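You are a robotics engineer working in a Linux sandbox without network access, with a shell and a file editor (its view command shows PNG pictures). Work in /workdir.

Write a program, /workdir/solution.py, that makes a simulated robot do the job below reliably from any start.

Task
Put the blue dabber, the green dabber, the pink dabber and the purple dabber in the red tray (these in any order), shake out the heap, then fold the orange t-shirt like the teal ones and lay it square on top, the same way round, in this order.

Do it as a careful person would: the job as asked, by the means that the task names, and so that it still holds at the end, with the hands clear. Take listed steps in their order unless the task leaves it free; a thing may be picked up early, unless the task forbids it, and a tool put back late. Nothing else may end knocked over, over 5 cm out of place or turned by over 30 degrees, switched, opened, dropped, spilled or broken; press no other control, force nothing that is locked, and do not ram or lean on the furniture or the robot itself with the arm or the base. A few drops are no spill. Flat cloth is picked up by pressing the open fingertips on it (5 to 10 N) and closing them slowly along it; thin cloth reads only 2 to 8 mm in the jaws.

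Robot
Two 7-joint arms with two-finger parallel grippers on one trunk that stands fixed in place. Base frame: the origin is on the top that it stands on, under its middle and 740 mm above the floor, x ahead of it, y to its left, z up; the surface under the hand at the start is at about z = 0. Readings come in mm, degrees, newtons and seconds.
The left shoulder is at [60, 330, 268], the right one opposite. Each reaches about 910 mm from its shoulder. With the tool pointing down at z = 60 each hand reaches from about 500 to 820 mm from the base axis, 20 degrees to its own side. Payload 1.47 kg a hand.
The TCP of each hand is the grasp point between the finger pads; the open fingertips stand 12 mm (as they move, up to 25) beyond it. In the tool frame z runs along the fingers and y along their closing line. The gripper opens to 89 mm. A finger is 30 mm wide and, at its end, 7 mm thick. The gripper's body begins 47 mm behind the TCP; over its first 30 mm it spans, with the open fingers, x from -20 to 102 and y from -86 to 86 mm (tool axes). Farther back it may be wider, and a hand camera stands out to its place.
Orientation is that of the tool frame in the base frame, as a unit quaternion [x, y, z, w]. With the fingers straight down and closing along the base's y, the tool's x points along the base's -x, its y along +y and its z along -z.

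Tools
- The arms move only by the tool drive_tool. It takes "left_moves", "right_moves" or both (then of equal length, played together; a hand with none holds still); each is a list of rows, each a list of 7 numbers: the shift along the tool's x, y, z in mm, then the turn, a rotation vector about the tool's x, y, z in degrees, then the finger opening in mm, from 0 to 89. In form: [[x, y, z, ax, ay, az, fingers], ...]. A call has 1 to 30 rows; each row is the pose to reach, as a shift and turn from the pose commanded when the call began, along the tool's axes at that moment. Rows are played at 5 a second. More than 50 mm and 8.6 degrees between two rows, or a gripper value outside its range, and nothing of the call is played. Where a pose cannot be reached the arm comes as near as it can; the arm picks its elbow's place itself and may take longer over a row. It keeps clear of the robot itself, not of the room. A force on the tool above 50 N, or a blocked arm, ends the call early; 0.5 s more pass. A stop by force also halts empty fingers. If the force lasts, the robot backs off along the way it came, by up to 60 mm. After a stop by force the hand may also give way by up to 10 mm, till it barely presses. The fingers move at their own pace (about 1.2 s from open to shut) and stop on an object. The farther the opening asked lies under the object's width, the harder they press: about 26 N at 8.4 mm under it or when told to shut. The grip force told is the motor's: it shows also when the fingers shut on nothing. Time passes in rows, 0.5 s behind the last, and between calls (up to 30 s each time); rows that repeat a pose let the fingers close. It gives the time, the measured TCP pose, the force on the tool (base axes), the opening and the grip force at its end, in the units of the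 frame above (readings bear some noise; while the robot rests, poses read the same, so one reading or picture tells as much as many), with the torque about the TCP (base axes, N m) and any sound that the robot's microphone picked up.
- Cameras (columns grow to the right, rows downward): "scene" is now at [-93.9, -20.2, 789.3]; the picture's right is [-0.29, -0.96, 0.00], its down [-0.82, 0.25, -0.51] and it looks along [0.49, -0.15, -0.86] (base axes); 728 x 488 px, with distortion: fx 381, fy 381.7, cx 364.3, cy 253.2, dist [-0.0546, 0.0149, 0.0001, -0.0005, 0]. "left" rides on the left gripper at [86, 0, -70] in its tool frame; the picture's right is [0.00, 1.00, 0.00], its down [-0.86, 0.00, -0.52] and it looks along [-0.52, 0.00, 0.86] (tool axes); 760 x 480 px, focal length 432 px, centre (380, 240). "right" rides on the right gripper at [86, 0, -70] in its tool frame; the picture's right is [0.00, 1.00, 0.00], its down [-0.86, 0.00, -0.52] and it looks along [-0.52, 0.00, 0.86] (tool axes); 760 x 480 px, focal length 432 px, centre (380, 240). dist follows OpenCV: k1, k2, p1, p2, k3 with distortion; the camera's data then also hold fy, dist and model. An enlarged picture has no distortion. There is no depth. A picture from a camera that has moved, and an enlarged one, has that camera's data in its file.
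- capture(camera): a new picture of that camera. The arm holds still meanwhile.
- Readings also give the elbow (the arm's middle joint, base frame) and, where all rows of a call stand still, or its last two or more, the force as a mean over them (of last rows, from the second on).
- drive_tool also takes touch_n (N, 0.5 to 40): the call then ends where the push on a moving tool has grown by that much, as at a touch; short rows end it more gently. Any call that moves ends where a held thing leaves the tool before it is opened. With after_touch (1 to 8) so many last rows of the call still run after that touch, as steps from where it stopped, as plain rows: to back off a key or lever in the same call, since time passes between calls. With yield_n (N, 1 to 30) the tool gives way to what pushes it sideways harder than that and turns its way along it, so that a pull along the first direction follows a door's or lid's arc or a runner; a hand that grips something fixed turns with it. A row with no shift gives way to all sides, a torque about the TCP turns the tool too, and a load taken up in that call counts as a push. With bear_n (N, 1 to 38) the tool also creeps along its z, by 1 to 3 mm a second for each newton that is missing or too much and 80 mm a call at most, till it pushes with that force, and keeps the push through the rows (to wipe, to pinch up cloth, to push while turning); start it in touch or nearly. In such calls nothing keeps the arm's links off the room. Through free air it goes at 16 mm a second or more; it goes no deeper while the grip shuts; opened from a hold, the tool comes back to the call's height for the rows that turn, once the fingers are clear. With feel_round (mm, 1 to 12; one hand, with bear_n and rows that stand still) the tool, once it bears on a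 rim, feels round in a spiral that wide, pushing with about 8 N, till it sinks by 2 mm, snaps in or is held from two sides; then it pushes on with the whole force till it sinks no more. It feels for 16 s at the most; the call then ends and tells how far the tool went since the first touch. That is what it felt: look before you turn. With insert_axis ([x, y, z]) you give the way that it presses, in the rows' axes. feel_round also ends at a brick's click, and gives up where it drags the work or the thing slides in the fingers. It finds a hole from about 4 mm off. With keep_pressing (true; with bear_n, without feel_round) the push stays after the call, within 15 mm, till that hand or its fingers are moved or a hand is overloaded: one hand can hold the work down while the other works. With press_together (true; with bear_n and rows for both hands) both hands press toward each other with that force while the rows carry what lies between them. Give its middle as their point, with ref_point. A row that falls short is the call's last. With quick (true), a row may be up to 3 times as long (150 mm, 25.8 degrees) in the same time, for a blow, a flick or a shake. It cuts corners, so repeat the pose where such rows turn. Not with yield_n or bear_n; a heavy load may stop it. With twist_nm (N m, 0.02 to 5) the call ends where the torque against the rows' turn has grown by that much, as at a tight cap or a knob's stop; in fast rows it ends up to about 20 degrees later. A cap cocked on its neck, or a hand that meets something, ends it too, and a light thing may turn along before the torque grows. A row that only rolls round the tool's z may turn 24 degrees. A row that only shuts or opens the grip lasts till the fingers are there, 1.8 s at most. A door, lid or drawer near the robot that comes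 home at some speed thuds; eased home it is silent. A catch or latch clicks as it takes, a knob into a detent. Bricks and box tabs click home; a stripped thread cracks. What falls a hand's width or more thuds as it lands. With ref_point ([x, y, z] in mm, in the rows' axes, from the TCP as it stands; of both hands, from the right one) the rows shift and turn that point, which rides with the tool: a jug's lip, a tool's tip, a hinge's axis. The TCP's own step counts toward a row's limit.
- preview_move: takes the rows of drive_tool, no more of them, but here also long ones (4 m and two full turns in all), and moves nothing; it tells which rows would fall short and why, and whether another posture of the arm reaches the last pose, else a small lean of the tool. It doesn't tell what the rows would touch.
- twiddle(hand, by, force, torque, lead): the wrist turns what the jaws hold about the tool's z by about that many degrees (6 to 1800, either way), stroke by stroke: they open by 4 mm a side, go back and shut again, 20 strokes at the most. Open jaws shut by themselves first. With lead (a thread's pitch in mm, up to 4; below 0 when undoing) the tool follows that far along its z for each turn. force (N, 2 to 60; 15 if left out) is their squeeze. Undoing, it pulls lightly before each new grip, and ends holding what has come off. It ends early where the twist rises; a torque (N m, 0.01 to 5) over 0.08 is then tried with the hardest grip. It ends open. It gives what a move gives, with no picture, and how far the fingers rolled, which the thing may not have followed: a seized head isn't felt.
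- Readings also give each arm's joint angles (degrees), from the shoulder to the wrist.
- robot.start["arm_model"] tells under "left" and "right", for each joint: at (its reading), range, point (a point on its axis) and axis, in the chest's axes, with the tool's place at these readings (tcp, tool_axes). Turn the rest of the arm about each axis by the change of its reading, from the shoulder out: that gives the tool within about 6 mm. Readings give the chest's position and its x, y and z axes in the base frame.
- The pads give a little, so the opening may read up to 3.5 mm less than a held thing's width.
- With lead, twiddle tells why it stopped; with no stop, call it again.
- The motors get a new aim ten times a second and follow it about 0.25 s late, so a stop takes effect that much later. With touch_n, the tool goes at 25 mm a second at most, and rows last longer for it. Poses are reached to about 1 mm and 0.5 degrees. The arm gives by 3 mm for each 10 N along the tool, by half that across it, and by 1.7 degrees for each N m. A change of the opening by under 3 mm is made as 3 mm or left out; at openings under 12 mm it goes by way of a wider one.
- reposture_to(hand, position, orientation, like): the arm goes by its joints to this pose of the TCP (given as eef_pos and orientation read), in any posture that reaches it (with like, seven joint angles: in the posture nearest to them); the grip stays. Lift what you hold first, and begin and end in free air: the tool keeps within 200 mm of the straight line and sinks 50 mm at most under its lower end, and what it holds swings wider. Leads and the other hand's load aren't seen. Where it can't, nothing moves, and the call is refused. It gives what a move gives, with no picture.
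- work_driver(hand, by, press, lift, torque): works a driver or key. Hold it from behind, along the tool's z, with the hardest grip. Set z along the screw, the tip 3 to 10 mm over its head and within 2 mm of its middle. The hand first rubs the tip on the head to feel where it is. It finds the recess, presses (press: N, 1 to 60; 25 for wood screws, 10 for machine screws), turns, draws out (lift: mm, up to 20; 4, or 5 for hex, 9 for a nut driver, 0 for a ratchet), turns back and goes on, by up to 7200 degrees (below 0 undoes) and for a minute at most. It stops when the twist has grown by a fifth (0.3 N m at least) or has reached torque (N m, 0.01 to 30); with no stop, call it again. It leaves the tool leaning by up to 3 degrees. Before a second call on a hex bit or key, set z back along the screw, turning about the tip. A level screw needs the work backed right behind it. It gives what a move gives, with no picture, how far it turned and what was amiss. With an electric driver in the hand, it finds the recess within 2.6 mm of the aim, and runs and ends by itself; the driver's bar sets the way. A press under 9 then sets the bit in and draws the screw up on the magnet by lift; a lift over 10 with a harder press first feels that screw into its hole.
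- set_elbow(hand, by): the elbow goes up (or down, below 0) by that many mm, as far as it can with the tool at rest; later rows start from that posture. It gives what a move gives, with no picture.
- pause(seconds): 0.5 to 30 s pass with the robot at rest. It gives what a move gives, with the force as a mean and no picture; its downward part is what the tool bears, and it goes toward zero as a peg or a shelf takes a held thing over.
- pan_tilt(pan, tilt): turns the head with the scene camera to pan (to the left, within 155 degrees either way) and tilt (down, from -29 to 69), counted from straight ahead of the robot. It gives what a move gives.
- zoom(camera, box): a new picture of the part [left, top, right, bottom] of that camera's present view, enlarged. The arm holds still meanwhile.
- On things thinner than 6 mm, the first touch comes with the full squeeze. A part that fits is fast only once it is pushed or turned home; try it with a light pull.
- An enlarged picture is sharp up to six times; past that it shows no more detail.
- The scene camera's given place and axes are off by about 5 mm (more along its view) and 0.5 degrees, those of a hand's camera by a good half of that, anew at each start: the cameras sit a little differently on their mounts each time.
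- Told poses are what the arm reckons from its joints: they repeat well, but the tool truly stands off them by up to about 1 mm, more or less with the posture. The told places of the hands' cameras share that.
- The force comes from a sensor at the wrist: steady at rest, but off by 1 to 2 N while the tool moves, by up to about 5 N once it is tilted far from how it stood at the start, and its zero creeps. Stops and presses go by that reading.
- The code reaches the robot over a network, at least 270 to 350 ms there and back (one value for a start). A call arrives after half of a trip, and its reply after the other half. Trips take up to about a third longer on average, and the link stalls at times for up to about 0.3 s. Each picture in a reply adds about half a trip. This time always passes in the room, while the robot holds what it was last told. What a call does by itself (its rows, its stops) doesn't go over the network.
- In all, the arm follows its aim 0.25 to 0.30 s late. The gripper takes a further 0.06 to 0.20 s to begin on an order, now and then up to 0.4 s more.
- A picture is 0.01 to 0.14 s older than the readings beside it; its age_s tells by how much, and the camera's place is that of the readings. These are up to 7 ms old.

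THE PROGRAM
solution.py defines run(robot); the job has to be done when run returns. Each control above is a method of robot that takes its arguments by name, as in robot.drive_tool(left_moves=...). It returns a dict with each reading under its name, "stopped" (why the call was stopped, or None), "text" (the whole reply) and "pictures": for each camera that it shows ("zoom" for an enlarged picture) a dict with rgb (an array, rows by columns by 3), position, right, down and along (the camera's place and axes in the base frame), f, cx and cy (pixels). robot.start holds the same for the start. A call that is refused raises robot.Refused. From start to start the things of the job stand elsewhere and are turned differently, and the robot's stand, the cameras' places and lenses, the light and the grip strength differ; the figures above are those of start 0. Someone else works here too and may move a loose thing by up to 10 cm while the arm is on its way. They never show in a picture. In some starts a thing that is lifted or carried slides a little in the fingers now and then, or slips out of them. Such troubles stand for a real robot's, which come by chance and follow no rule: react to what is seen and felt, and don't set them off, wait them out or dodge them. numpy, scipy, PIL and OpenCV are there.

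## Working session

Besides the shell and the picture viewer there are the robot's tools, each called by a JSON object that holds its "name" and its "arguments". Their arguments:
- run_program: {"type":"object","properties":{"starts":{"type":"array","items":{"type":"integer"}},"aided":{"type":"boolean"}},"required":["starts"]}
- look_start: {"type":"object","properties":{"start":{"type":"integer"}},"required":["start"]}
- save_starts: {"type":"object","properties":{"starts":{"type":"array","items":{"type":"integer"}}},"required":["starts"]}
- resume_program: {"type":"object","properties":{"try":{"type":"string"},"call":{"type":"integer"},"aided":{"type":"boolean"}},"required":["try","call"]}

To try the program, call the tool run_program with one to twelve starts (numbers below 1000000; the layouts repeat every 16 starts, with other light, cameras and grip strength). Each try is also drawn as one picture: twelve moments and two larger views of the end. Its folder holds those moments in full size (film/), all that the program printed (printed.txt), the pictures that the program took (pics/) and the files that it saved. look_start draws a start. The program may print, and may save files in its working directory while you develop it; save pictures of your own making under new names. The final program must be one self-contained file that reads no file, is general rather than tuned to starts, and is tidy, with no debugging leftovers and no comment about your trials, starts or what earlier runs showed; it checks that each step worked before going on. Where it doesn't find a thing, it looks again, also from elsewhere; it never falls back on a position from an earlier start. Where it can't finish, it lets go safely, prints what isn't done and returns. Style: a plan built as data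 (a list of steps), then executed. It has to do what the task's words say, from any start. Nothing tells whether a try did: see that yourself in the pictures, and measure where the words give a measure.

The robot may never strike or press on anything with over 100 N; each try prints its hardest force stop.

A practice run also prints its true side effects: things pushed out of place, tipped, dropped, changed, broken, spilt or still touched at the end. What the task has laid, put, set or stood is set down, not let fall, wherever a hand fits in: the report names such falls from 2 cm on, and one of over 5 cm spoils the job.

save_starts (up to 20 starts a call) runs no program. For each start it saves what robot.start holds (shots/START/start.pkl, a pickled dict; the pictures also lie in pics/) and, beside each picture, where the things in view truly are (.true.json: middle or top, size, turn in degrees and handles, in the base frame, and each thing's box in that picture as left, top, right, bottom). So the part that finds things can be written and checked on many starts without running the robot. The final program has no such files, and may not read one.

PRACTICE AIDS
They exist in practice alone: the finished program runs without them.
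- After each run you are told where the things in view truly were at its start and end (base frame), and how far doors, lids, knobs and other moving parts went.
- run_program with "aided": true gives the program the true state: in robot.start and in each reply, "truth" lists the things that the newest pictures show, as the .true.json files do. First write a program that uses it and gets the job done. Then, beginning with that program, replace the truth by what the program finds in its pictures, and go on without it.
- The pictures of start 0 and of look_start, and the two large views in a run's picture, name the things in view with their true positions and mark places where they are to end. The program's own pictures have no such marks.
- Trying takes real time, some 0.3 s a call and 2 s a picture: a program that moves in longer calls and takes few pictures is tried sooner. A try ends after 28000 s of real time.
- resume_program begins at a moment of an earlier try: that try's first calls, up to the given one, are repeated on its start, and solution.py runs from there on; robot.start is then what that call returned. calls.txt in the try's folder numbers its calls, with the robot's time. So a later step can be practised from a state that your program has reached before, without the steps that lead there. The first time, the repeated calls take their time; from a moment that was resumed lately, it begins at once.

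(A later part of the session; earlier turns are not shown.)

```bash
cd /workdir && wc -l src/*.py dev/*.py && cat src/1_base.py src/2_arms.py src/3_eyes.py
```

```text
   73 src/1_base.py
  192 src/2_arms.py
  196 src/3_eyes.py
  122 src/4_survey.py
  184 src/5_dabbers.py
  122 src/6_cloth.py
  274 src/7_shake.py
  101 src/8_fold.py
   80 src/9_plan.py
   77 dev/base.py
   86 dev/cloth0.py
   23 dev/colstat.py
   17 dev/dbg.py
   58 dev/hooks.py
   21 dev/kin.py
   38 dev/lib.py
   25 dev/p1.py
   31 dev/p2.py
   26 dev/p3.py
   42 dev/p4.py
    5 dev/p5.py
   21 dev/p6.py
   30 dev/p7.py
   32 dev/p8.py
   17 dev/sheet.py
   21 dev/t1.py
   12 dev/t2.py
    8 dev/t3.py
   25 dev/vis0.py
 1959 total
"""Put four dabbers in the red tray, shake out the orange t-shirt, fold it and lay it on the teal pile.

Lengths are in mm, angles in degrees, places in the base frame. A heading is an angle about the vertical,
counted from straight ahead. The job is the list PLAN at the end of the file; run() works through it.
"""
from dataclasses import dataclass
from itertools import combinations, product
from typing import Callable

import cv2
import numpy as np
from scipy import ndimage
from scipy.optimize import least_squares
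from scipy.spatial.transform import Rotation

HANDS = ("left", "right")
SIDE = {"left": 1, "right": -1}


class Setback(Exception):
    """Something did not work; the plan decides where to take up the job again."""


def unit(heading):
    return np.array([np.cos(np.radians(heading)), np.sin(np.radians(heading))])


def heading_of(vector):
    return float(np.degrees(np.arctan2(vector[1], vector[0])))


def wrap(angle):
    return (angle + 180.0) % 360.0 - 180.0


def norm(vector):
    return float(np.linalg.norm(vector))


def at_height(points, z):
    points = np.asarray(points, float)
    return np.concatenate([points, np.full(points.shape[:-1] + (1,), float(z))], -1)


@dataclass
class Frame:
    """A place on the table with its own axes: along its heading, and across to the left."""
    origin: np.ndarray
    heading: float

    def axes(self):
        return np.array([unit(self.heading), unit(self.heading + 90)])

    def world(self, local):
        return self.origin + np.asarray(local, float) @ self.axes()

    def local(self, world):
        return (np.asarray(world, float) - self.origin) @ self.axes().T


@dataclass
class Box(Frame):
    """A rectangle round its origin; size is its length along the heading and its width."""
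    size: np.ndarray
    height: float = 0.0

    def corners(self, margin=0.0):
        return self.world(np.array([[1, 1], [-1, 1], [-1, -1], [1, -1]]) * (self.size / 2 + margin))

    def distance(self, points):
        """How far points lie outside it; below 0 inside."""
        over = np.abs(self.local(points)) - self.size / 2
        return np.linalg.norm(np.maximum(over, 0), axis=-1) + np.minimum(over.max(-1), 0)


# ---------------------------------------------------------------------------------------------- arms

SHOULDER = {hand: np.array([60.0, 330.0 * side]) for hand, side in SIDE.items()}
SHOULDER_Z = 268.0
UPPER_ARM, FOREARM = 297.7, 351.2
WRIST_OFFSET, WRIST_TO_TIP = 76.0, 272.0
TIP = 25.0              # the nearly shut fingertips stand this far beyond the TCP
FINGER_WIDTH = 30.0
ELBOW_ROOM = 130.0      # kept between an elbow joint and a wall
HOVER = 120.0           # fingertips at this height clear all that stands on the table
FINGERS_DOWN = Rotation.from_quat([0, 1, 0, 0])


@dataclass
class Pose:
    """A hand, told by its fingertips. With yaw 180 the fingers close along y and the camera is on the far side.

    lean tips the fingers away from the shoulder; left out, it is the least that the arm needs there.
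    """
    xy: np.ndarray
    z: float
    yaw: float
    opening: float = 0.0
    lean: float = None


def bearing(hand, xy):
    return heading_of(np.asarray(xy[:2]) - SHOULDER[hand])


def roll(hand, xy, yaw):
    """How far the wrist is rolled from the middle of its range."""
    return yaw - 180.0 - bearing(hand, xy)


def easiest_half_turns(hand, stations):
    """The half turns to add to the yaws of these (xy, yaw) so that the wrist rolls least."""
    return min((-360, -180, 0, 180, 360), key=lambda add: max(abs(roll(hand, xy, yaw + add)) for xy, yaw in stations))


def arm_triangle(hand, tip, lean):
    """For an arm in its upright plane: the wrist's reach and distance, and the upper arm's elevation (radians)."""
    lean = np.radians(lean)
    reach = norm(tip[:2] - SHOULDER[hand]) - WRIST_TO_TIP * np.sin(lean) - WRIST_OFFSET * np.cos(lean)
    rise = tip[2] - SHOULDER_Z + WRIST_TO_TIP * np.cos(lean) - WRIST_OFFSET * np.sin(lean)
    distance = np.hypot(reach, rise)
    cosine = (UPPER_ARM ** 2 + distance ** 2 - FOREARM ** 2) / (2 * UPPER_ARM * distance)
    return reach, distance, np.arctan2(rise, reach) + np.arccos(np.clip(cosine, -1, 1))


def tool_pose(state):
    """The TCP and its rotation for a state [tip x, y, z, yaw, lean toward x, lean toward y, opening]."""
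    turn = (Rotation.from_rotvec([state[5], -state[4], 0], degrees=True)
            * Rotation.from_euler("z", state[3], degrees=True) * FINGERS_DOWN)
    return state[:3] - turn.apply([0, 0, TIP]), turn


class Arms:
    """Moves the hands through poses, leaning them so that the arms reach and the elbows stay off the walls."""

    def __init__(self, robot):
        self.robot = robot
        self.reading = robot.start
        self.back_wall = min(self.reading[hand + "_elbow"][0] for hand in HANDS) - ELBOW_ROOM
        self.side_wall = SHOULDER["left"][1] + 2 * ELBOW_ROOM
        self.aim = {hand: self.measured(hand, self.width(hand)) for hand in HANDS}

    def width(self, hand):
        return self.reading[hand + "_gripper_width"]

    def tip(self, hand):
        return self.aim[hand][:3].copy()

    def pose(self, hand, **changes):
        state = self.aim[hand]
        return Pose(**{"xy": state[:2].copy(), "z": state[2], "yaw": state[3], "opening": state[6], **changes})

    def measured(self, hand, opening):
        turn = Rotation.from_quat(self.reading[hand + "_orientation"])
        fingers = turn.apply([0, 0, 1])
        tip = np.array(self.reading[hand + "_eef_pos"]) + TIP * fingers
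        lean = unit(heading_of(fingers)) * np.degrees(np.arctan2(norm(fingers[:2]), -fingers[2]))
        upright = Rotation.from_rotvec([-lean[1], lean[0], 0], degrees=True) * turn
        rolled = wrap(roll(hand, tip, heading_of(upright.apply([0, 1, 0])) - 90))
        return np.array([*tip, rolled + 180 + bearing(hand, tip), *lean, opening])

    def least_lean(self, hand, tip):
        leans = np.arange(-45, 65, 0.25)
        reach, distance, elevation = arm_triangle(hand, tip, leans)
        behind = -1.1 * UPPER_ARM * np.cos(elevation)       # in any direction, for the arm swings its elbow freely
        room = min(SHOULDER[hand][0] - self.back_wall, self.side_wall - SHOULDER[hand][1]) - ELBOW_ROOM
        excess = [distance - 622, 146 - distance, 120 - reach, behind - room]
        return leans[np.argmin(10 * np.maximum(excess, 0).sum(0) + np.abs(leans))]

    def lean_vector(self, hand, tip, lean=None):
        return unit(bearing(hand, tip)) * (self.least_lean(hand, tip) if lean is None else lean)

    def state(self, hand, pose):
        tip = at_height(pose.xy, pose.z)
        return np.array([*tip, pose.yaw, *self.lean_vector(hand, tip, pose.lean), pose.opening])

    def between(self, hand, first, last, count):
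        """count states from first to last; on the way the lean follows what the arm needs."""
        states = np.linspace(first, last, count + 1)
        needed = np.array([self.lean_vector(hand, state[:3]) for state in states])
        states[:, 4:6] += needed - np.linspace(needed[0], needed[-1], count + 1)
        return states

    def leg(self, start, goal, shift, turn):
        """Rows for all hands from one waypoint to the next, none longer than shift and turn."""
        count = 1
        while True:
            states = {hand: self.between(hand, start[hand], goal[hand], count) for hand in goal}
            longest = 0.0
            for rows in states.values():
                tools = [tool_pose(state) for state in rows]
                for (p, r), (q, s) in zip(tools, tools[1:]):
                    longest = max(longest, norm(q - p) / shift, np.degrees((r.inv() * s).magnitude()) / turn)
            if longest <= 1.001 or count >= 60:
                return {hand: list(rows[1:]) for hand, rows in states.items()}
            count = max(count + 1, int(count * longest))

    def move(self, *waypoints, shift=45.0, **options):
        """Drives through waypoints ({hand: Pose}) in rows of at most shift. Tells whether a touch ended it."""
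        quick = shift > 50
        now = {hand: self.aim[hand] for hand in HANDS if any(hand in way for way in waypoints)}
        rows = {hand: [] for hand in now}
        for way in waypoints:
            goal = {hand: self.state(hand, way[hand]) if hand in way else now[hand] for hand in now}
            for hand, states in self.leg(now, goal, shift, 20.0 if quick else 8.0).items():
                rows[hand] += states
            now = goal
        if quick:
            options["quick"] = True
        count = len(next(iter(rows.values())))
        return any(self.play({hand: states[i:i + 30] for hand, states in rows.items()}, options)
                   for i in range(0, count, 30))

    def play(self, rows, options):
        moves = {}
        for hand, states in rows.items():
            origin, turn = tool_pose(self.aim[hand])
            moves[hand + "_moves"] = [
                np.r_[turn.inv().apply(p - origin), (turn.inv() * r).as_rotvec(degrees=True), state[6]].tolist()
                for state, (p, r) in zip(states, map(tool_pose, states))]
        self.reading = self.robot.drive_tool(**moves, **options)
        stopped = self.reading["stopped"]
        off = 0.0
        for hand, states in rows.items():
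            measured = self.measured(hand, states[-1][6])
            miss = norm(measured[:3] - states[-1][:3])
            cut_short = stopped or (miss > 7 and norm(self.reading[hand + "_contact_force"]) < 8)
            self.aim[hand] = measured if cut_short or "bear_n" in options else states[-1]
            off = max(off, miss)
        touched = bool(stopped) and "touch_n" in options and "as much as was asked" in stopped
        if not touched and (stopped or (off > 12 and "bear_n" not in options)):
            raise Setback(stopped or "a hand fell short of its pose")
        return touched

    def travel(self, hand, pose):
        """Goes through free air by the joints and arrives with the elbow upright."""
        state = self.state(hand, pose)
        lean = state[4:6] @ unit(bearing(hand, state))
        _, distance, elevation = arm_triangle(hand, state[:3], lean)
        cosine = (UPPER_ARM ** 2 + FOREARM ** 2 - distance ** 2) / (2 * UPPER_ARM * FOREARM)
        shoulder = 79.8 - np.degrees(elevation)
        elbow = 202.9 - np.degrees(np.arccos(np.clip(cosine, -1, 1)))
        like = [-SIDE[hand] * bearing(hand, state), shoulder, 0, elbow, 0, 180 - shoulder - elbow - lean,
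                SIDE[hand] * roll(hand, state, pose.yaw)]
        position, turn = tool_pose(state)
        try:
            self.reading = self.robot.reposture_to(hand=hand, position=position.tolist(),
                                                   orientation=turn.as_quat().tolist(), like=[float(q) for q in like])
        except self.robot.Refused:
            self.move({hand: Pose(pose.xy, pose.z, pose.yaw, self.aim[hand][6], pose.lean)})
            return
        state[6] = self.aim[hand][6]
        self.aim[hand] = self.measured(hand, state[6]) if self.reading["stopped"] else state
        if self.reading["stopped"]:
            raise Setback(self.reading["stopped"])

    def park(self, hands=HANDS):
        """Lifts the hands clear and takes them out of the scene camera's view."""
        low = {hand: self.pose(hand, z=HOVER) for hand in hands if self.tip(hand)[2] < HOVER - 10}
        if low:
            self.move(low)
        for hand in sorted(hands, key=lambda hand: -self.tip(hand)[0]):
            rest = Pose(SHOULDER[hand] + [370, 50 * SIDE[hand]], 270, 180)
            if norm(self.tip(hand) - at_height(rest.xy, rest.z)) > 5:
                self.travel(hand, rest)


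# ------------------------------------------------------------------------------------------- cameras

HEAD_TILT = 62.0
HUES = {"red": (-6, 11, 0.42), "green": (82, 140, 0.28), "teal": (143, 191, 0.27), "blue": (192, 228, 0.30),
        "purple": (-115, -42, 0.22), "pink": (-41, -3, 0.20)}      # lowest hue, highest hue, least saturation


def disc(radius):
    return cv2.getStructuringElement(cv2.MORPH_ELLIPSE, (2 * radius + 1, 2 * radius + 1))


def morph(mask, operation, radius):
    return cv2.morphologyEx(mask.astype(np.uint8), operation, disc(radius)) > 0


def blobs(mask, least=1):
    """The connected parts of a mask with at least that many pixels, the largest first."""
    labels, _ = ndimage.label(mask)
    areas = np.bincount(labels.ravel())[1:]
    return [labels == i + 1 for i in np.argsort(-areas)[:12] if areas[i] >= least]


class Colours:
    """Colour classes of an image."""

    def __init__(self, rgb):
        self.rgb = rgb
        hsv = cv2.cvtColor(cv2.GaussianBlur(rgb.astype(np.float32) / 255, (0, 0), 0.8), cv2.COLOR_RGB2HSV)
        self.hue, self.saturation, self.value = (hsv[..., 0] + 120) % 360 - 120, hsv[..., 1], hsv[..., 2]

    def band(self, low, high, saturation):
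        return (self.hue >= low) & (self.hue <= high) & (self.saturation >= saturation) & (self.value > 0.14)

    def usual(self, mask, hue, saturation):
        """The median hue and saturation of a class; the given ones where too little of it shows."""
        if mask.sum() < 500:
            return hue, saturation
        return np.median(self.hue[mask]), np.median(self.saturation[mask])

    def wood(self):
        return self.usual(self.band(27, 62, 0.15) & (self.value > 0.4), 38, 0.35)

    def orange(self):
        """Cloth and wood are near in hue, so the line is drawn between the two as this picture shows them."""
        wood_hue, wood_saturation = self.wood()
        hue, saturation = self.usual(self.band(12, min(27, wood_hue - 9), wood_saturation + 0.12), 18, 0.65)
        return self.band(max(9.5, hue - 9), hue + 0.33 * (wood_hue - hue),
                         wood_saturation + 0.25 * (saturation - wood_saturation))

    def named(self, colour):
        low, high, saturation = HUES[colour]
        if colour in ("red", "pink"):
            border = self.usual(self.band(-6, 11, 0.55), 3, 0)[0] - 7
            low, high = (border, high) if colour == "red" else (low, border)
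        return morph(self.band(low, high, saturation), cv2.MORPH_OPEN, 1)

    def print_yellow(self):
        return self.band(31, 62, 0.55)

    def print_blue(self):
        """In the shade the blue of the shirts' print is nearly grey."""
        return (self.rgb[..., 2] > 0.95 * self.rgb[..., :2].max(-1)) & (self.value > 0.2)

    def black(self):
        return (self.value < 0.42 * np.percentile(self.value, 75)) & ~self.band(*HUES["teal"])


class View(Colours):
    """A picture with its camera; fix is a small turn (radians) and shift that correct the camera's place."""

    def __init__(self, picture, fix=(0.0,) * 6):
        super().__init__(picture["rgb"])
        self.picture = picture
        self.focal = np.array([picture["f"], picture.get("fy", picture["f"])])
        self.centre = np.array([picture["cx"], picture["cy"]]) - 0.5
        self.radial = np.asarray(picture.get("dist", (0, 0)))[:2]
        self.correct(fix)

    def correct(self, fix):
        self.position = np.asarray(self.picture["position"]) + fix[3:]
        self.axes = Rotation.from_rotvec(fix[:3]).apply([self.picture[key] for key in ("right", "down", "along")])

    def stretch(self, flat):
        square = np.minimum((flat ** 2).sum(-1, keepdims=True), 4)
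        return 1 + self.radial[0] * square + self.radial[1] * square ** 2

    def pixels(self, points):
        seen = (np.asarray(points, float) - self.position) @ self.axes.T
        flat = seen[..., :2] / np.maximum(seen[..., 2:], 10)
        return self.centre + self.focal * flat * self.stretch(flat)

    def on_plane(self, pixels, z):
        """Where the rays of pixels meet the level z."""
        flat = bent = (np.asarray(pixels, float) - self.centre) / self.focal
        for _ in range(4):
            flat = bent / self.stretch(flat)
        rays = at_height(flat, 1) @ self.axes
        return (self.position + rays * (z - self.position[2]) / np.minimum(rays[..., 2:], -1e-3))[..., :2]

    def middle(self, mask, z):
        return self.on_plane(np.argwhere(mask).mean(0)[::-1], z)

    def silhouette(self, parts):
        """The pixels covered by a body made of convex parts."""
        image = np.zeros(self.hue.shape, np.uint8)
        for points in parts:
            hull = cv2.convexHull(np.round(self.pixels(points) * 8).astype(np.int32))
            cv2.fillConvexPoly(image, hull, 1, shift=3)
        return image > 0


class Map(Colours):
    """A view laid out on the level z as seen from above, one pixel to the mm, between two corners."""

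    def __init__(self, view, z, low, high):
        self.high = np.round(high)
        rows, columns = np.round(self.high - low).astype(int)
        grid = self.places(np.stack(np.mgrid[:rows, :columns], -1))
        source = view.pixels(at_height(grid, z)).astype(np.float32)
        super().__init__(cv2.remap(view.rgb, source[..., 0], source[..., 1], cv2.INTER_LINEAR))

    def places(self, cells):
        return self.high - cells

    def points(self, mask):
        return self.places(np.argwhere(mask))

    def sample(self, image, points):
        cells = np.moveaxis(self.high - np.asarray(points, float), -1, 0)
        return ndimage.map_coordinates(image.astype(np.float32, copy=False), cells, order=1)

    def outline(self, mask):
        contours, _ = cv2.findContours(mask.astype(np.uint8), cv2.RETR_EXTERNAL, cv2.CHAIN_APPROX_NONE)
        return self.places(max(contours, key=len)[:, 0, ::-1])


class Eyes:
    def __init__(self, robot):
        self.robot = robot
        self.fix = np.zeros(6)
        self.whole = None

    def hand(self, hand):
        return View(self.robot.capture(camera=hand)["pictures"][hand])

    def scene(self):
        self.whole = View(self.robot.capture(camera="scene")["pictures"]["scene"], self.fix)
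        return self.whole

    def turn_head(self, pan, tilt):
        self.robot.pan_tilt(pan=pan, tilt=tilt)
        return self.scene()

    def zoom(self, low, high, z=0.0):
        """An enlarged scene picture of the rectangle between two corners."""
        corners = self.whole.pixels(at_height(list(product(*zip(low, high))), z))
        size = np.array(self.whole.hue.shape[::-1])
        half = size * min((np.ptp(corners, axis=0) / size).max(), 1) / 2
        middle = np.clip((corners.min(0) + corners.max(0)) / 2, half, size - half)
        box = [int(round(v)) for v in (*(middle - half), *(middle + half))]
        return View(self.robot.zoom(camera="scene", box=box)["pictures"]["zoom"], self.fix)

    def map(self, low, high, z):
        return Map(self.zoom(low, high, z), z, low, high)


def climb(score, start, steps, halvings=4):
    """A pattern search for the highest score near start; gives the values and their score."""
    values, steps = np.array(start, float), np.array(steps, float)
    best = score(values)
    for _ in range(halvings):
        for _ in range(40):
            before = best
            for step in (*np.diag(steps), *np.diag(-steps)):
                value = score(values + step)
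                if value > best:
                    values, best = values + step, value
            if best == before:
                break
        steps /= 2
    return values, best


def bounding_box(points, heading, trim=0.5, height=0.0):
    """The tightest box round points that is turned by at most 45 degrees from heading."""
    points = points[::max(1, len(points) // 6000)]

    def limits(angle):
        return np.percentile(Frame(np.zeros(2), angle).local(points), [trim, 100 - trim], axis=0)

    for spread, step in ((45, 3), (3, 0.25)):
        heading = min(heading + np.arange(-spread, spread, step), key=lambda a: np.ptp(limits(a), axis=0).prod())
    span = limits(heading)
    return Box(Frame(np.zeros(2), heading).world(span.mean(0)), heading, np.ptp(span, axis=0), height)
```

```bash
cd /workdir && cat src/4_survey.py src/5_dabbers.py
```

```text
# -------------------------------------------------------------------------------------------- survey

TABLE_DEPTH = 850.0
FOLDED_SIZE = np.array([229.0, 189.0])
PILE_HEIGHT, PILE_TOP = 42.0, 33.0      # at its collar end, and at its print
FOLD_BULGE = 8.0                        # a fold reaches this far beyond the edge that is seen from the near side


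class Job:
    """The robot and what has been found out so far."""

    def __init__(self, robot):
        self.arms, self.eyes = Arms(robot), Eyes(robot)
        self.far_edge = None
        self.tray = self.palette = self.pile = None
        self.stowed = {}        # colour: place of each dabber that is in the tray
        self.let_go_at = []     # where the hands last let go of the unfolded shirt
        self.shirt = None       # the shirt as it lay flat
        self.packet = None      # the folded shirt


def table_edge(view, axis, span, across):
    """Where the wood ends along a base axis, searched outward over span: the sharpest fall in yellowness."""
    along = np.arange(*span, np.sign(span[1] - span[0]) * 2.0)
    grid = np.stack(np.meshgrid(along, np.arange(*across, 5.0), indexing="ij"), -1)
    source = view.pixels(at_height(grid[..., ::1 - 2 * axis], 0)).astype(np.float32)
    rgb = cv2.remap(view.rgb, source[..., 0], source[..., 1], cv2.INTER_LINEAR, borderMode=cv2.BORDER_REPLICATE)
    yellowness = np.median(np.log((rgb[..., 1] + 5.0) / (rgb[..., 2] + 5.0)), axis=1)
    fall = -ndimage.gaussian_filter1d(yellowness, 3, order=1)
    if fall.max() < 0.008:
        raise Setback("the table's edge is not in view")
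    return along[np.argmax(fall)]


def survey_room(job):
    """Finds the table's far edge, and the walls that stand at its back and left edges."""
    job.arms.park()
    view = job.eyes.turn_head(0, HEAD_TILT)
    job.far_edge = table_edge(view, 0, (400, 850), (-400, 400))
    job.arms.back_wall = job.far_edge - TABLE_DEPTH
    job.arms.side_wall = table_edge(view, 1, (560, 950), (job.far_edge - 300, job.far_edge - 20))


def calibrate_scene_camera(job):
    """Corrects the scene camera's place by where it sees the near edge of the shut fingertips."""
    arms, eyes = job.arms, job.eyes
    eyes.fix = np.zeros(6)
    sightings = []
    for x, y in ((280, 130), (job.far_edge - 150, 130), (job.far_edge - 100, 170), (240, 110)):
        if len(sightings) >= 4:
            break
        above = {hand: Pose([x, y * SIDE[hand]], HOVER + 25, 180) for hand in HANDS}
        arms.move(above, above, above, shift=70)
        for hand in HANDS:
            state = arms.measured(hand, 0)
            edge = state[:3] - tool_pose(state)[1].apply([FINGER_WIDTH / 2, 0, 0])
            view = eyes.zoom(edge[:2] - 60, edge[:2] + 60, edge[2])
            near = Map(view, edge[2], edge[:2] - 40, edge[:2] + 40)
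            for fingers in blobs(morph(near.black(), cv2.MORPH_OPEN, 1), 250)[:1]:
                points = near.points(fingers)
                end = points[points[:, 0] < points[:, 0].min() + 3]
                seen = [end[:, 0].min() - 0.5, (end[:, 1].min() + end[:, 1].max()) / 2, edge[2]]
                if 8 <= np.ptp(end[:, 1]) <= 16:
                    sightings.append((view, view.pixels(seen), edge))

    def misses(fix):
        for view, *_ in sightings:
            view.correct(fix)
        return np.concatenate([view.on_plane(pixel, edge[2]) - edge[:2] for view, pixel, edge in sightings])

    if len(sightings) < 3:
        raise Setback("the scene camera does not see the fingertips")
    usual = np.array([0.01, 0.01, 0.01, 5, 5, 7])
    found = least_squares(lambda v: np.r_[misses(v * usual), v], np.zeros(6), loss="soft_l1", f_scale=2).x * usual
    note("calibration", misses(np.zeros(6)), misses(found), found / usual)  #DEV
    if np.median(np.abs(misses(found))) > 3:
        raise Setback("the sightings of the fingertips disagree")
    eyes.fix = found
    survey_room(job)


def find_pile(job):
    """The top shirt of the teal pile, heading from collar to fold. Its print marks its middle line."""
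    for look in (lambda: job.eyes.zoom((100, -100), (job.far_edge, job.arms.side_wall)), job.eyes.scene,
                 lambda: job.eyes.hand("left")):
        view = look()
        for teal in blobs(view.named("teal"), 1500)[:2]:
            middle = view.middle(teal, PILE_TOP)
            top = job.eyes.map(middle - 190, middle + 190, PILE_TOP)
            shirts = blobs(ndimage.binary_fill_holes(top.named("teal")), 20000)
            for water in blobs(top.named("blue") & shirts[0], 600)[:1] if shirts else ():
                rim = cv2.convexHull(top.points(water).astype(np.float32))
                centre, _, heading = cv2.fitEllipse(rim)
                points = top.points(shirts[0])
                if (centre - points.mean(0)) @ unit(heading) < 0:
                    heading += 180
                frame = Frame(np.array(centre), wrap(heading))
                local = frame.local(points)
                fold = local[np.abs(local[:, 1]) < 50, 0].max() + FOLD_BULGE
                job.pile = Box(frame.world([fold - FOLDED_SIZE[0] / 2, 0]), frame.heading, FOLDED_SIZE, PILE_HEIGHT)
                note("pile", job.pile, fold)  #DEV
                return
    raise Setback("the teal pile is nowhere to be seen")


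def find_palette(job):
    """The white palette, which the shirt has to stay clear of. Only a pale patch of its size counts."""
    table = job.eyes.map((200, -620), (job.far_edge - 12, -60), 6)
    for patch in blobs(morph(table.saturation < 0.5 * table.wood()[1], cv2.MORPH_OPEN, 4), 9000):
        box = bounding_box(table.points(patch), 0)
        if 110 < box.size.min() and box.size.max() < 185 and box.origin[0] > 290:
            job.palette = box
    note("palette", job.palette)  #DEV


def survey_things(job):
    job.arms.park()
    seek_tray(job)
    find_palette(job)
    find_pile(job)


# ------------------------------------------------------------------------------------------- dabbers

DABBERS = ("blue", "green", "pink", "purple")
DABBER_PARTS = ((16.5, 0, 20), (7.5, 20, 43), (10.0, 43, 53))       # radius, from, to along its axis
TRAY_SIZE, TRAY_RIM, TRAY_FLOOR = np.array([140.0, 160.0]), 30.0, 4.0
KNOB_GRIP_Z, LYING_GRIP_Z = 33.0, 10.0
DABBER_LEAN = -14.0     # lets the hand set a dabber upright close to its own shoulder


@dataclass
class Dabber:
    xy: np.ndarray      # the middle of its wide foot
    lying: float = None  # the heading from foot to knob if it has fallen over


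def dabber_body(xy, lying=None):
    ring = unit(np.arange(0, 360, 20)).T
    parts = [np.vstack([at_height(radius * ring, z) for z in ends]) for radius, *ends in DABBER_PARTS]
    if lying is None:
        return [part + [*xy, TRAY_FLOOR] for part in parts]
    turn = Rotation.from_euler("yz", [95, lying], degrees=True)
    return [turn.apply(part - [0, 0, 10]) + [*xy, 19] for part in parts]


def overlap(a, b):
    return np.count_nonzero(a & b) / max(np.count_nonzero(a | b), 1)


def find_dabber(job, view, colour, close=False):
    """The dabber of that colour in a view, or None. From close by it also tells how a fallen one lies."""
    mask = morph(view.named(colour), cv2.MORPH_CLOSE, 3)
    cloth = view.named("teal") | view.orange()
    best, found = 0.35, None
    for blob in blobs(mask, 40)[:4]:
        start = view.middle(blob, 26)
        around = morph(blob, cv2.MORPH_DILATE, 6) & ~morph(blob, cv2.MORPH_DILATE, 3)
        if not 0 < start[0] < job.far_edge + 10 or (colour == "blue" and cloth[around].mean() > 0.5):
            continue
        xy, score = climb(lambda v: overlap(view.silhouette(dabber_body(v)), blob), start, [4, 4])
        options = [(score + 0.06, Dabber(xy))]
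        if close and score < 0.8:
            for heading in range(0, 360, 60):
                v, fit = climb(lambda v: overlap(view.silhouette(dabber_body(v[:2], v[2])), blob),
                               [*(view.middle(blob, 18) - 9 * unit(heading)), heading], [4, 4, 16], 3)
                options.append((fit, Dabber(v[:2], v[2])))
        note("dabber", colour, [(round(s, 2), d) for s, d in options])  #DEV
        for score, dabber in options:
            if score > best:
                best, found = score, dabber
    return found


def seek_dabber(job, colour):
    """Looks over the table with the scene camera, then from several places with the hands' cameras."""
    for low, high in (((100, -620), (job.far_edge, -100)), ((60, -450), (job.far_edge, 450))):
        dabber = find_dabber(job, job.eyes.zoom(low, high), colour)
        if dabber:
            return dabber
    for hand, direction in (("right", 0), ("right", -35), ("right", 40), ("left", -40), ("left", 0)):
        job.arms.park([other for other in HANDS if other != hand])
        job.arms.travel(hand, Pose(SHOULDER[hand] + 420 * unit(direction), 280, 180 + direction, lean=10))
        dabber = find_dabber(job, job.eyes.hand(hand), colour)
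        if dabber:
            return dabber
    raise Setback(f"the {colour} dabber is nowhere to be seen")


def find_tray(view, expected=None):
    """Fits the tray to the red in a view; only bare wood counts against it, so it may be partly hidden."""
    red = blobs(morph(view.named("red"), cv2.MORPH_OPEN, 2), 800)
    if not red:
        return None
    wood = view.band(20, 62, 0.7 * view.wood()[1]) & ~view.black()
    evidence = np.any(red, axis=0) * 1.0 - wood - 0.1

    def score(v):
        box = Box(v[:2], v[2], TRAY_SIZE)
        rim = (box.corners(-12)[:, None] + 12 * unit(np.arange(0, 360, 30)).T).reshape(-1, 2)
        return evidence[view.silhouette([np.vstack([at_height(rim, 2), at_height(rim, TRAY_RIM)])])].sum()

    starts = [[*view.middle(red[0], 15), heading] for heading in (-45, 0, 45, 90)]
    if expected:
        starts = [[*expected.origin, expected.heading], [*starts[0][:2], expected.heading]]
    v, _ = max((climb(score, start, [8, 8, 8]) for start in starts), key=lambda result: result[1])
    note("tray", v)  #DEV
    return Box(v[:2], v[2], TRAY_SIZE, TRAY_RIM)


def seek_tray(job):
    job.tray = (find_tray(job.eyes.zoom((100, -620), (job.far_edge, -100)))
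                or find_tray(job.eyes.hand("right")) or find_tray(job.eyes.scene()))
    if not job.tray:
        raise Setback("the red tray is nowhere to be seen")


def free_slot(job, hand):
    """The free quarter of the tray that is farthest from the shoulder, or else the roomiest one."""
    slots = job.tray.world(list(product((-30, 30), (-36, 36))))
    room = [min([norm(slot - xy) for xy in job.stowed.values()] + [48]) for slot in slots]
    return max(zip(slots, room), key=lambda s: 100 * s[1] - norm(s[0] - SHOULDER[hand]))[0]


def pick_dabber(job, hand, colour, dabber):
    """Takes the dabber by its knob, or by its foot if it lies. Gives the pose of the grip."""
    arms = job.arms
    for _ in range(4):
        if dabber.lying is None:
            grip = Pose(dabber.xy, KNOB_GRIP_Z, 180 + bearing(hand, dabber.xy), 46, DABBER_LEAN)
        else:
            yaw = dabber.lying + easiest_half_turns(hand, [(dabber.xy, dabber.lying)])
            grip = Pose(dabber.xy, LYING_GRIP_Z, yaw, 56, 0)
        while arm_triangle(hand, at_height(grip.xy, HOVER), grip.lean)[1] > 630:
            grip.lean += 1
        above = Pose(grip.xy, HOVER - 10, grip.yaw, grip.opening, grip.lean)
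        if norm(arms.tip(hand) - at_height(above.xy, above.z)) < 20:
            break
        arms.travel(hand, above)
        dabber = find_dabber(job, job.eyes.hand(hand), colour, close=True)
        if not dabber:
            raise Setback(f"the {colour} dabber is no longer there")
    else:
        raise Setback(f"the {colour} dabber does not stay in place")
    arms.move(*[{hand: above}] * (1 + int(abs(arms.width(hand) - grip.opening) / 15)))
    if arms.move({hand: Pose(grip.xy, 62, grip.yaw, grip.opening, grip.lean)}) or arms.move({hand: grip}, touch_n=5):
        raise Setback(f"the fingers met something beside the {colour} dabber")
    grip.opening = 8 if dabber.lying is None else 20
    arms.move({hand: grip})
    if arms.width(hand) < grip.opening + 4:
        raise Setback(f"the fingers missed the {colour} dabber")
    return grip


def stow_dabber(job, colour):
    arms = job.arms
    job.stowed.pop(colour, None)
    arms.park()
    seek_tray(job)
    dabber = seek_dabber(job, colour)
    if job.tray.distance(dabber.xy) < -12:
        job.stowed[colour] = dabber.xy
        return
    hand = min(HANDS, key=lambda hand: max(norm(xy - SHOULDER[hand]) for xy in (dabber.xy, job.tray.origin)))
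    grip = pick_dabber(job, hand, colour, dabber)
    rolled, carry_z = roll(hand, grip.xy, grip.yaw), grip.z + 72

    def holding(xy, z, opening=grip.opening):
        needed = arms.least_lean(hand, at_height(xy, z))
        lean = min(needed, grip.lean) if needed <= 0 else needed
        return {hand: Pose(xy, z, rolled + 180 + bearing(hand, xy), opening, lean)}

    way = [holding(grip.xy, carry_z)]
    for _ in range(3):
        slot = free_slot(job, hand)
        arms.move(*way, holding(slot, carry_z), shift=35)
        way, before = [], job.tray
        now = find_tray(job.eyes.hand(hand), before)
        if not now or norm(now.world(before.local(slot)) - slot) < 10:
            break
        job.tray, job.stowed = now, {name: now.world(before.local(xy)) for name, xy in job.stowed.items()}
    if arms.width(hand) < grip.opening + 3:
        raise Setback(f"the {colour} dabber slipped out of the fingers")
    arms.move(holding(slot, grip.z + 20), shift=30)
    arms.move(holding(slot, grip.z - 5), shift=2.5, touch_n=2.5)
    z, opening = arms.tip(hand)[2], arms.width(hand) + 18
    arms.move(holding(slot, z, opening))
    arms.move(holding(slot, 70, opening), holding(slot, HOVER, opening), shift=30)
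    job.stowed[colour] = slot


def check_dabbers(job):
    """Looks at the tray again, and fetches any dabber that is not in it."""
    for _ in range(3):
        job.arms.park()
        seek_tray(job)
        view = job.eyes.zoom(job.tray.origin - 110, job.tray.origin + 110)
        places = {colour: (find_dabber(job, view, colour) or seek_dabber(job, colour)).xy for colour in DABBERS}
        job.stowed = {colour: xy for colour, xy in places.items() if job.tray.distance(xy) < -12}
        if len(job.stowed) == len(DABBERS):
            return
        for colour in set(DABBERS) - set(job.stowed):
            stow_dabber(job, colour)
    raise Setback("not all dabbers are in the tray")
```

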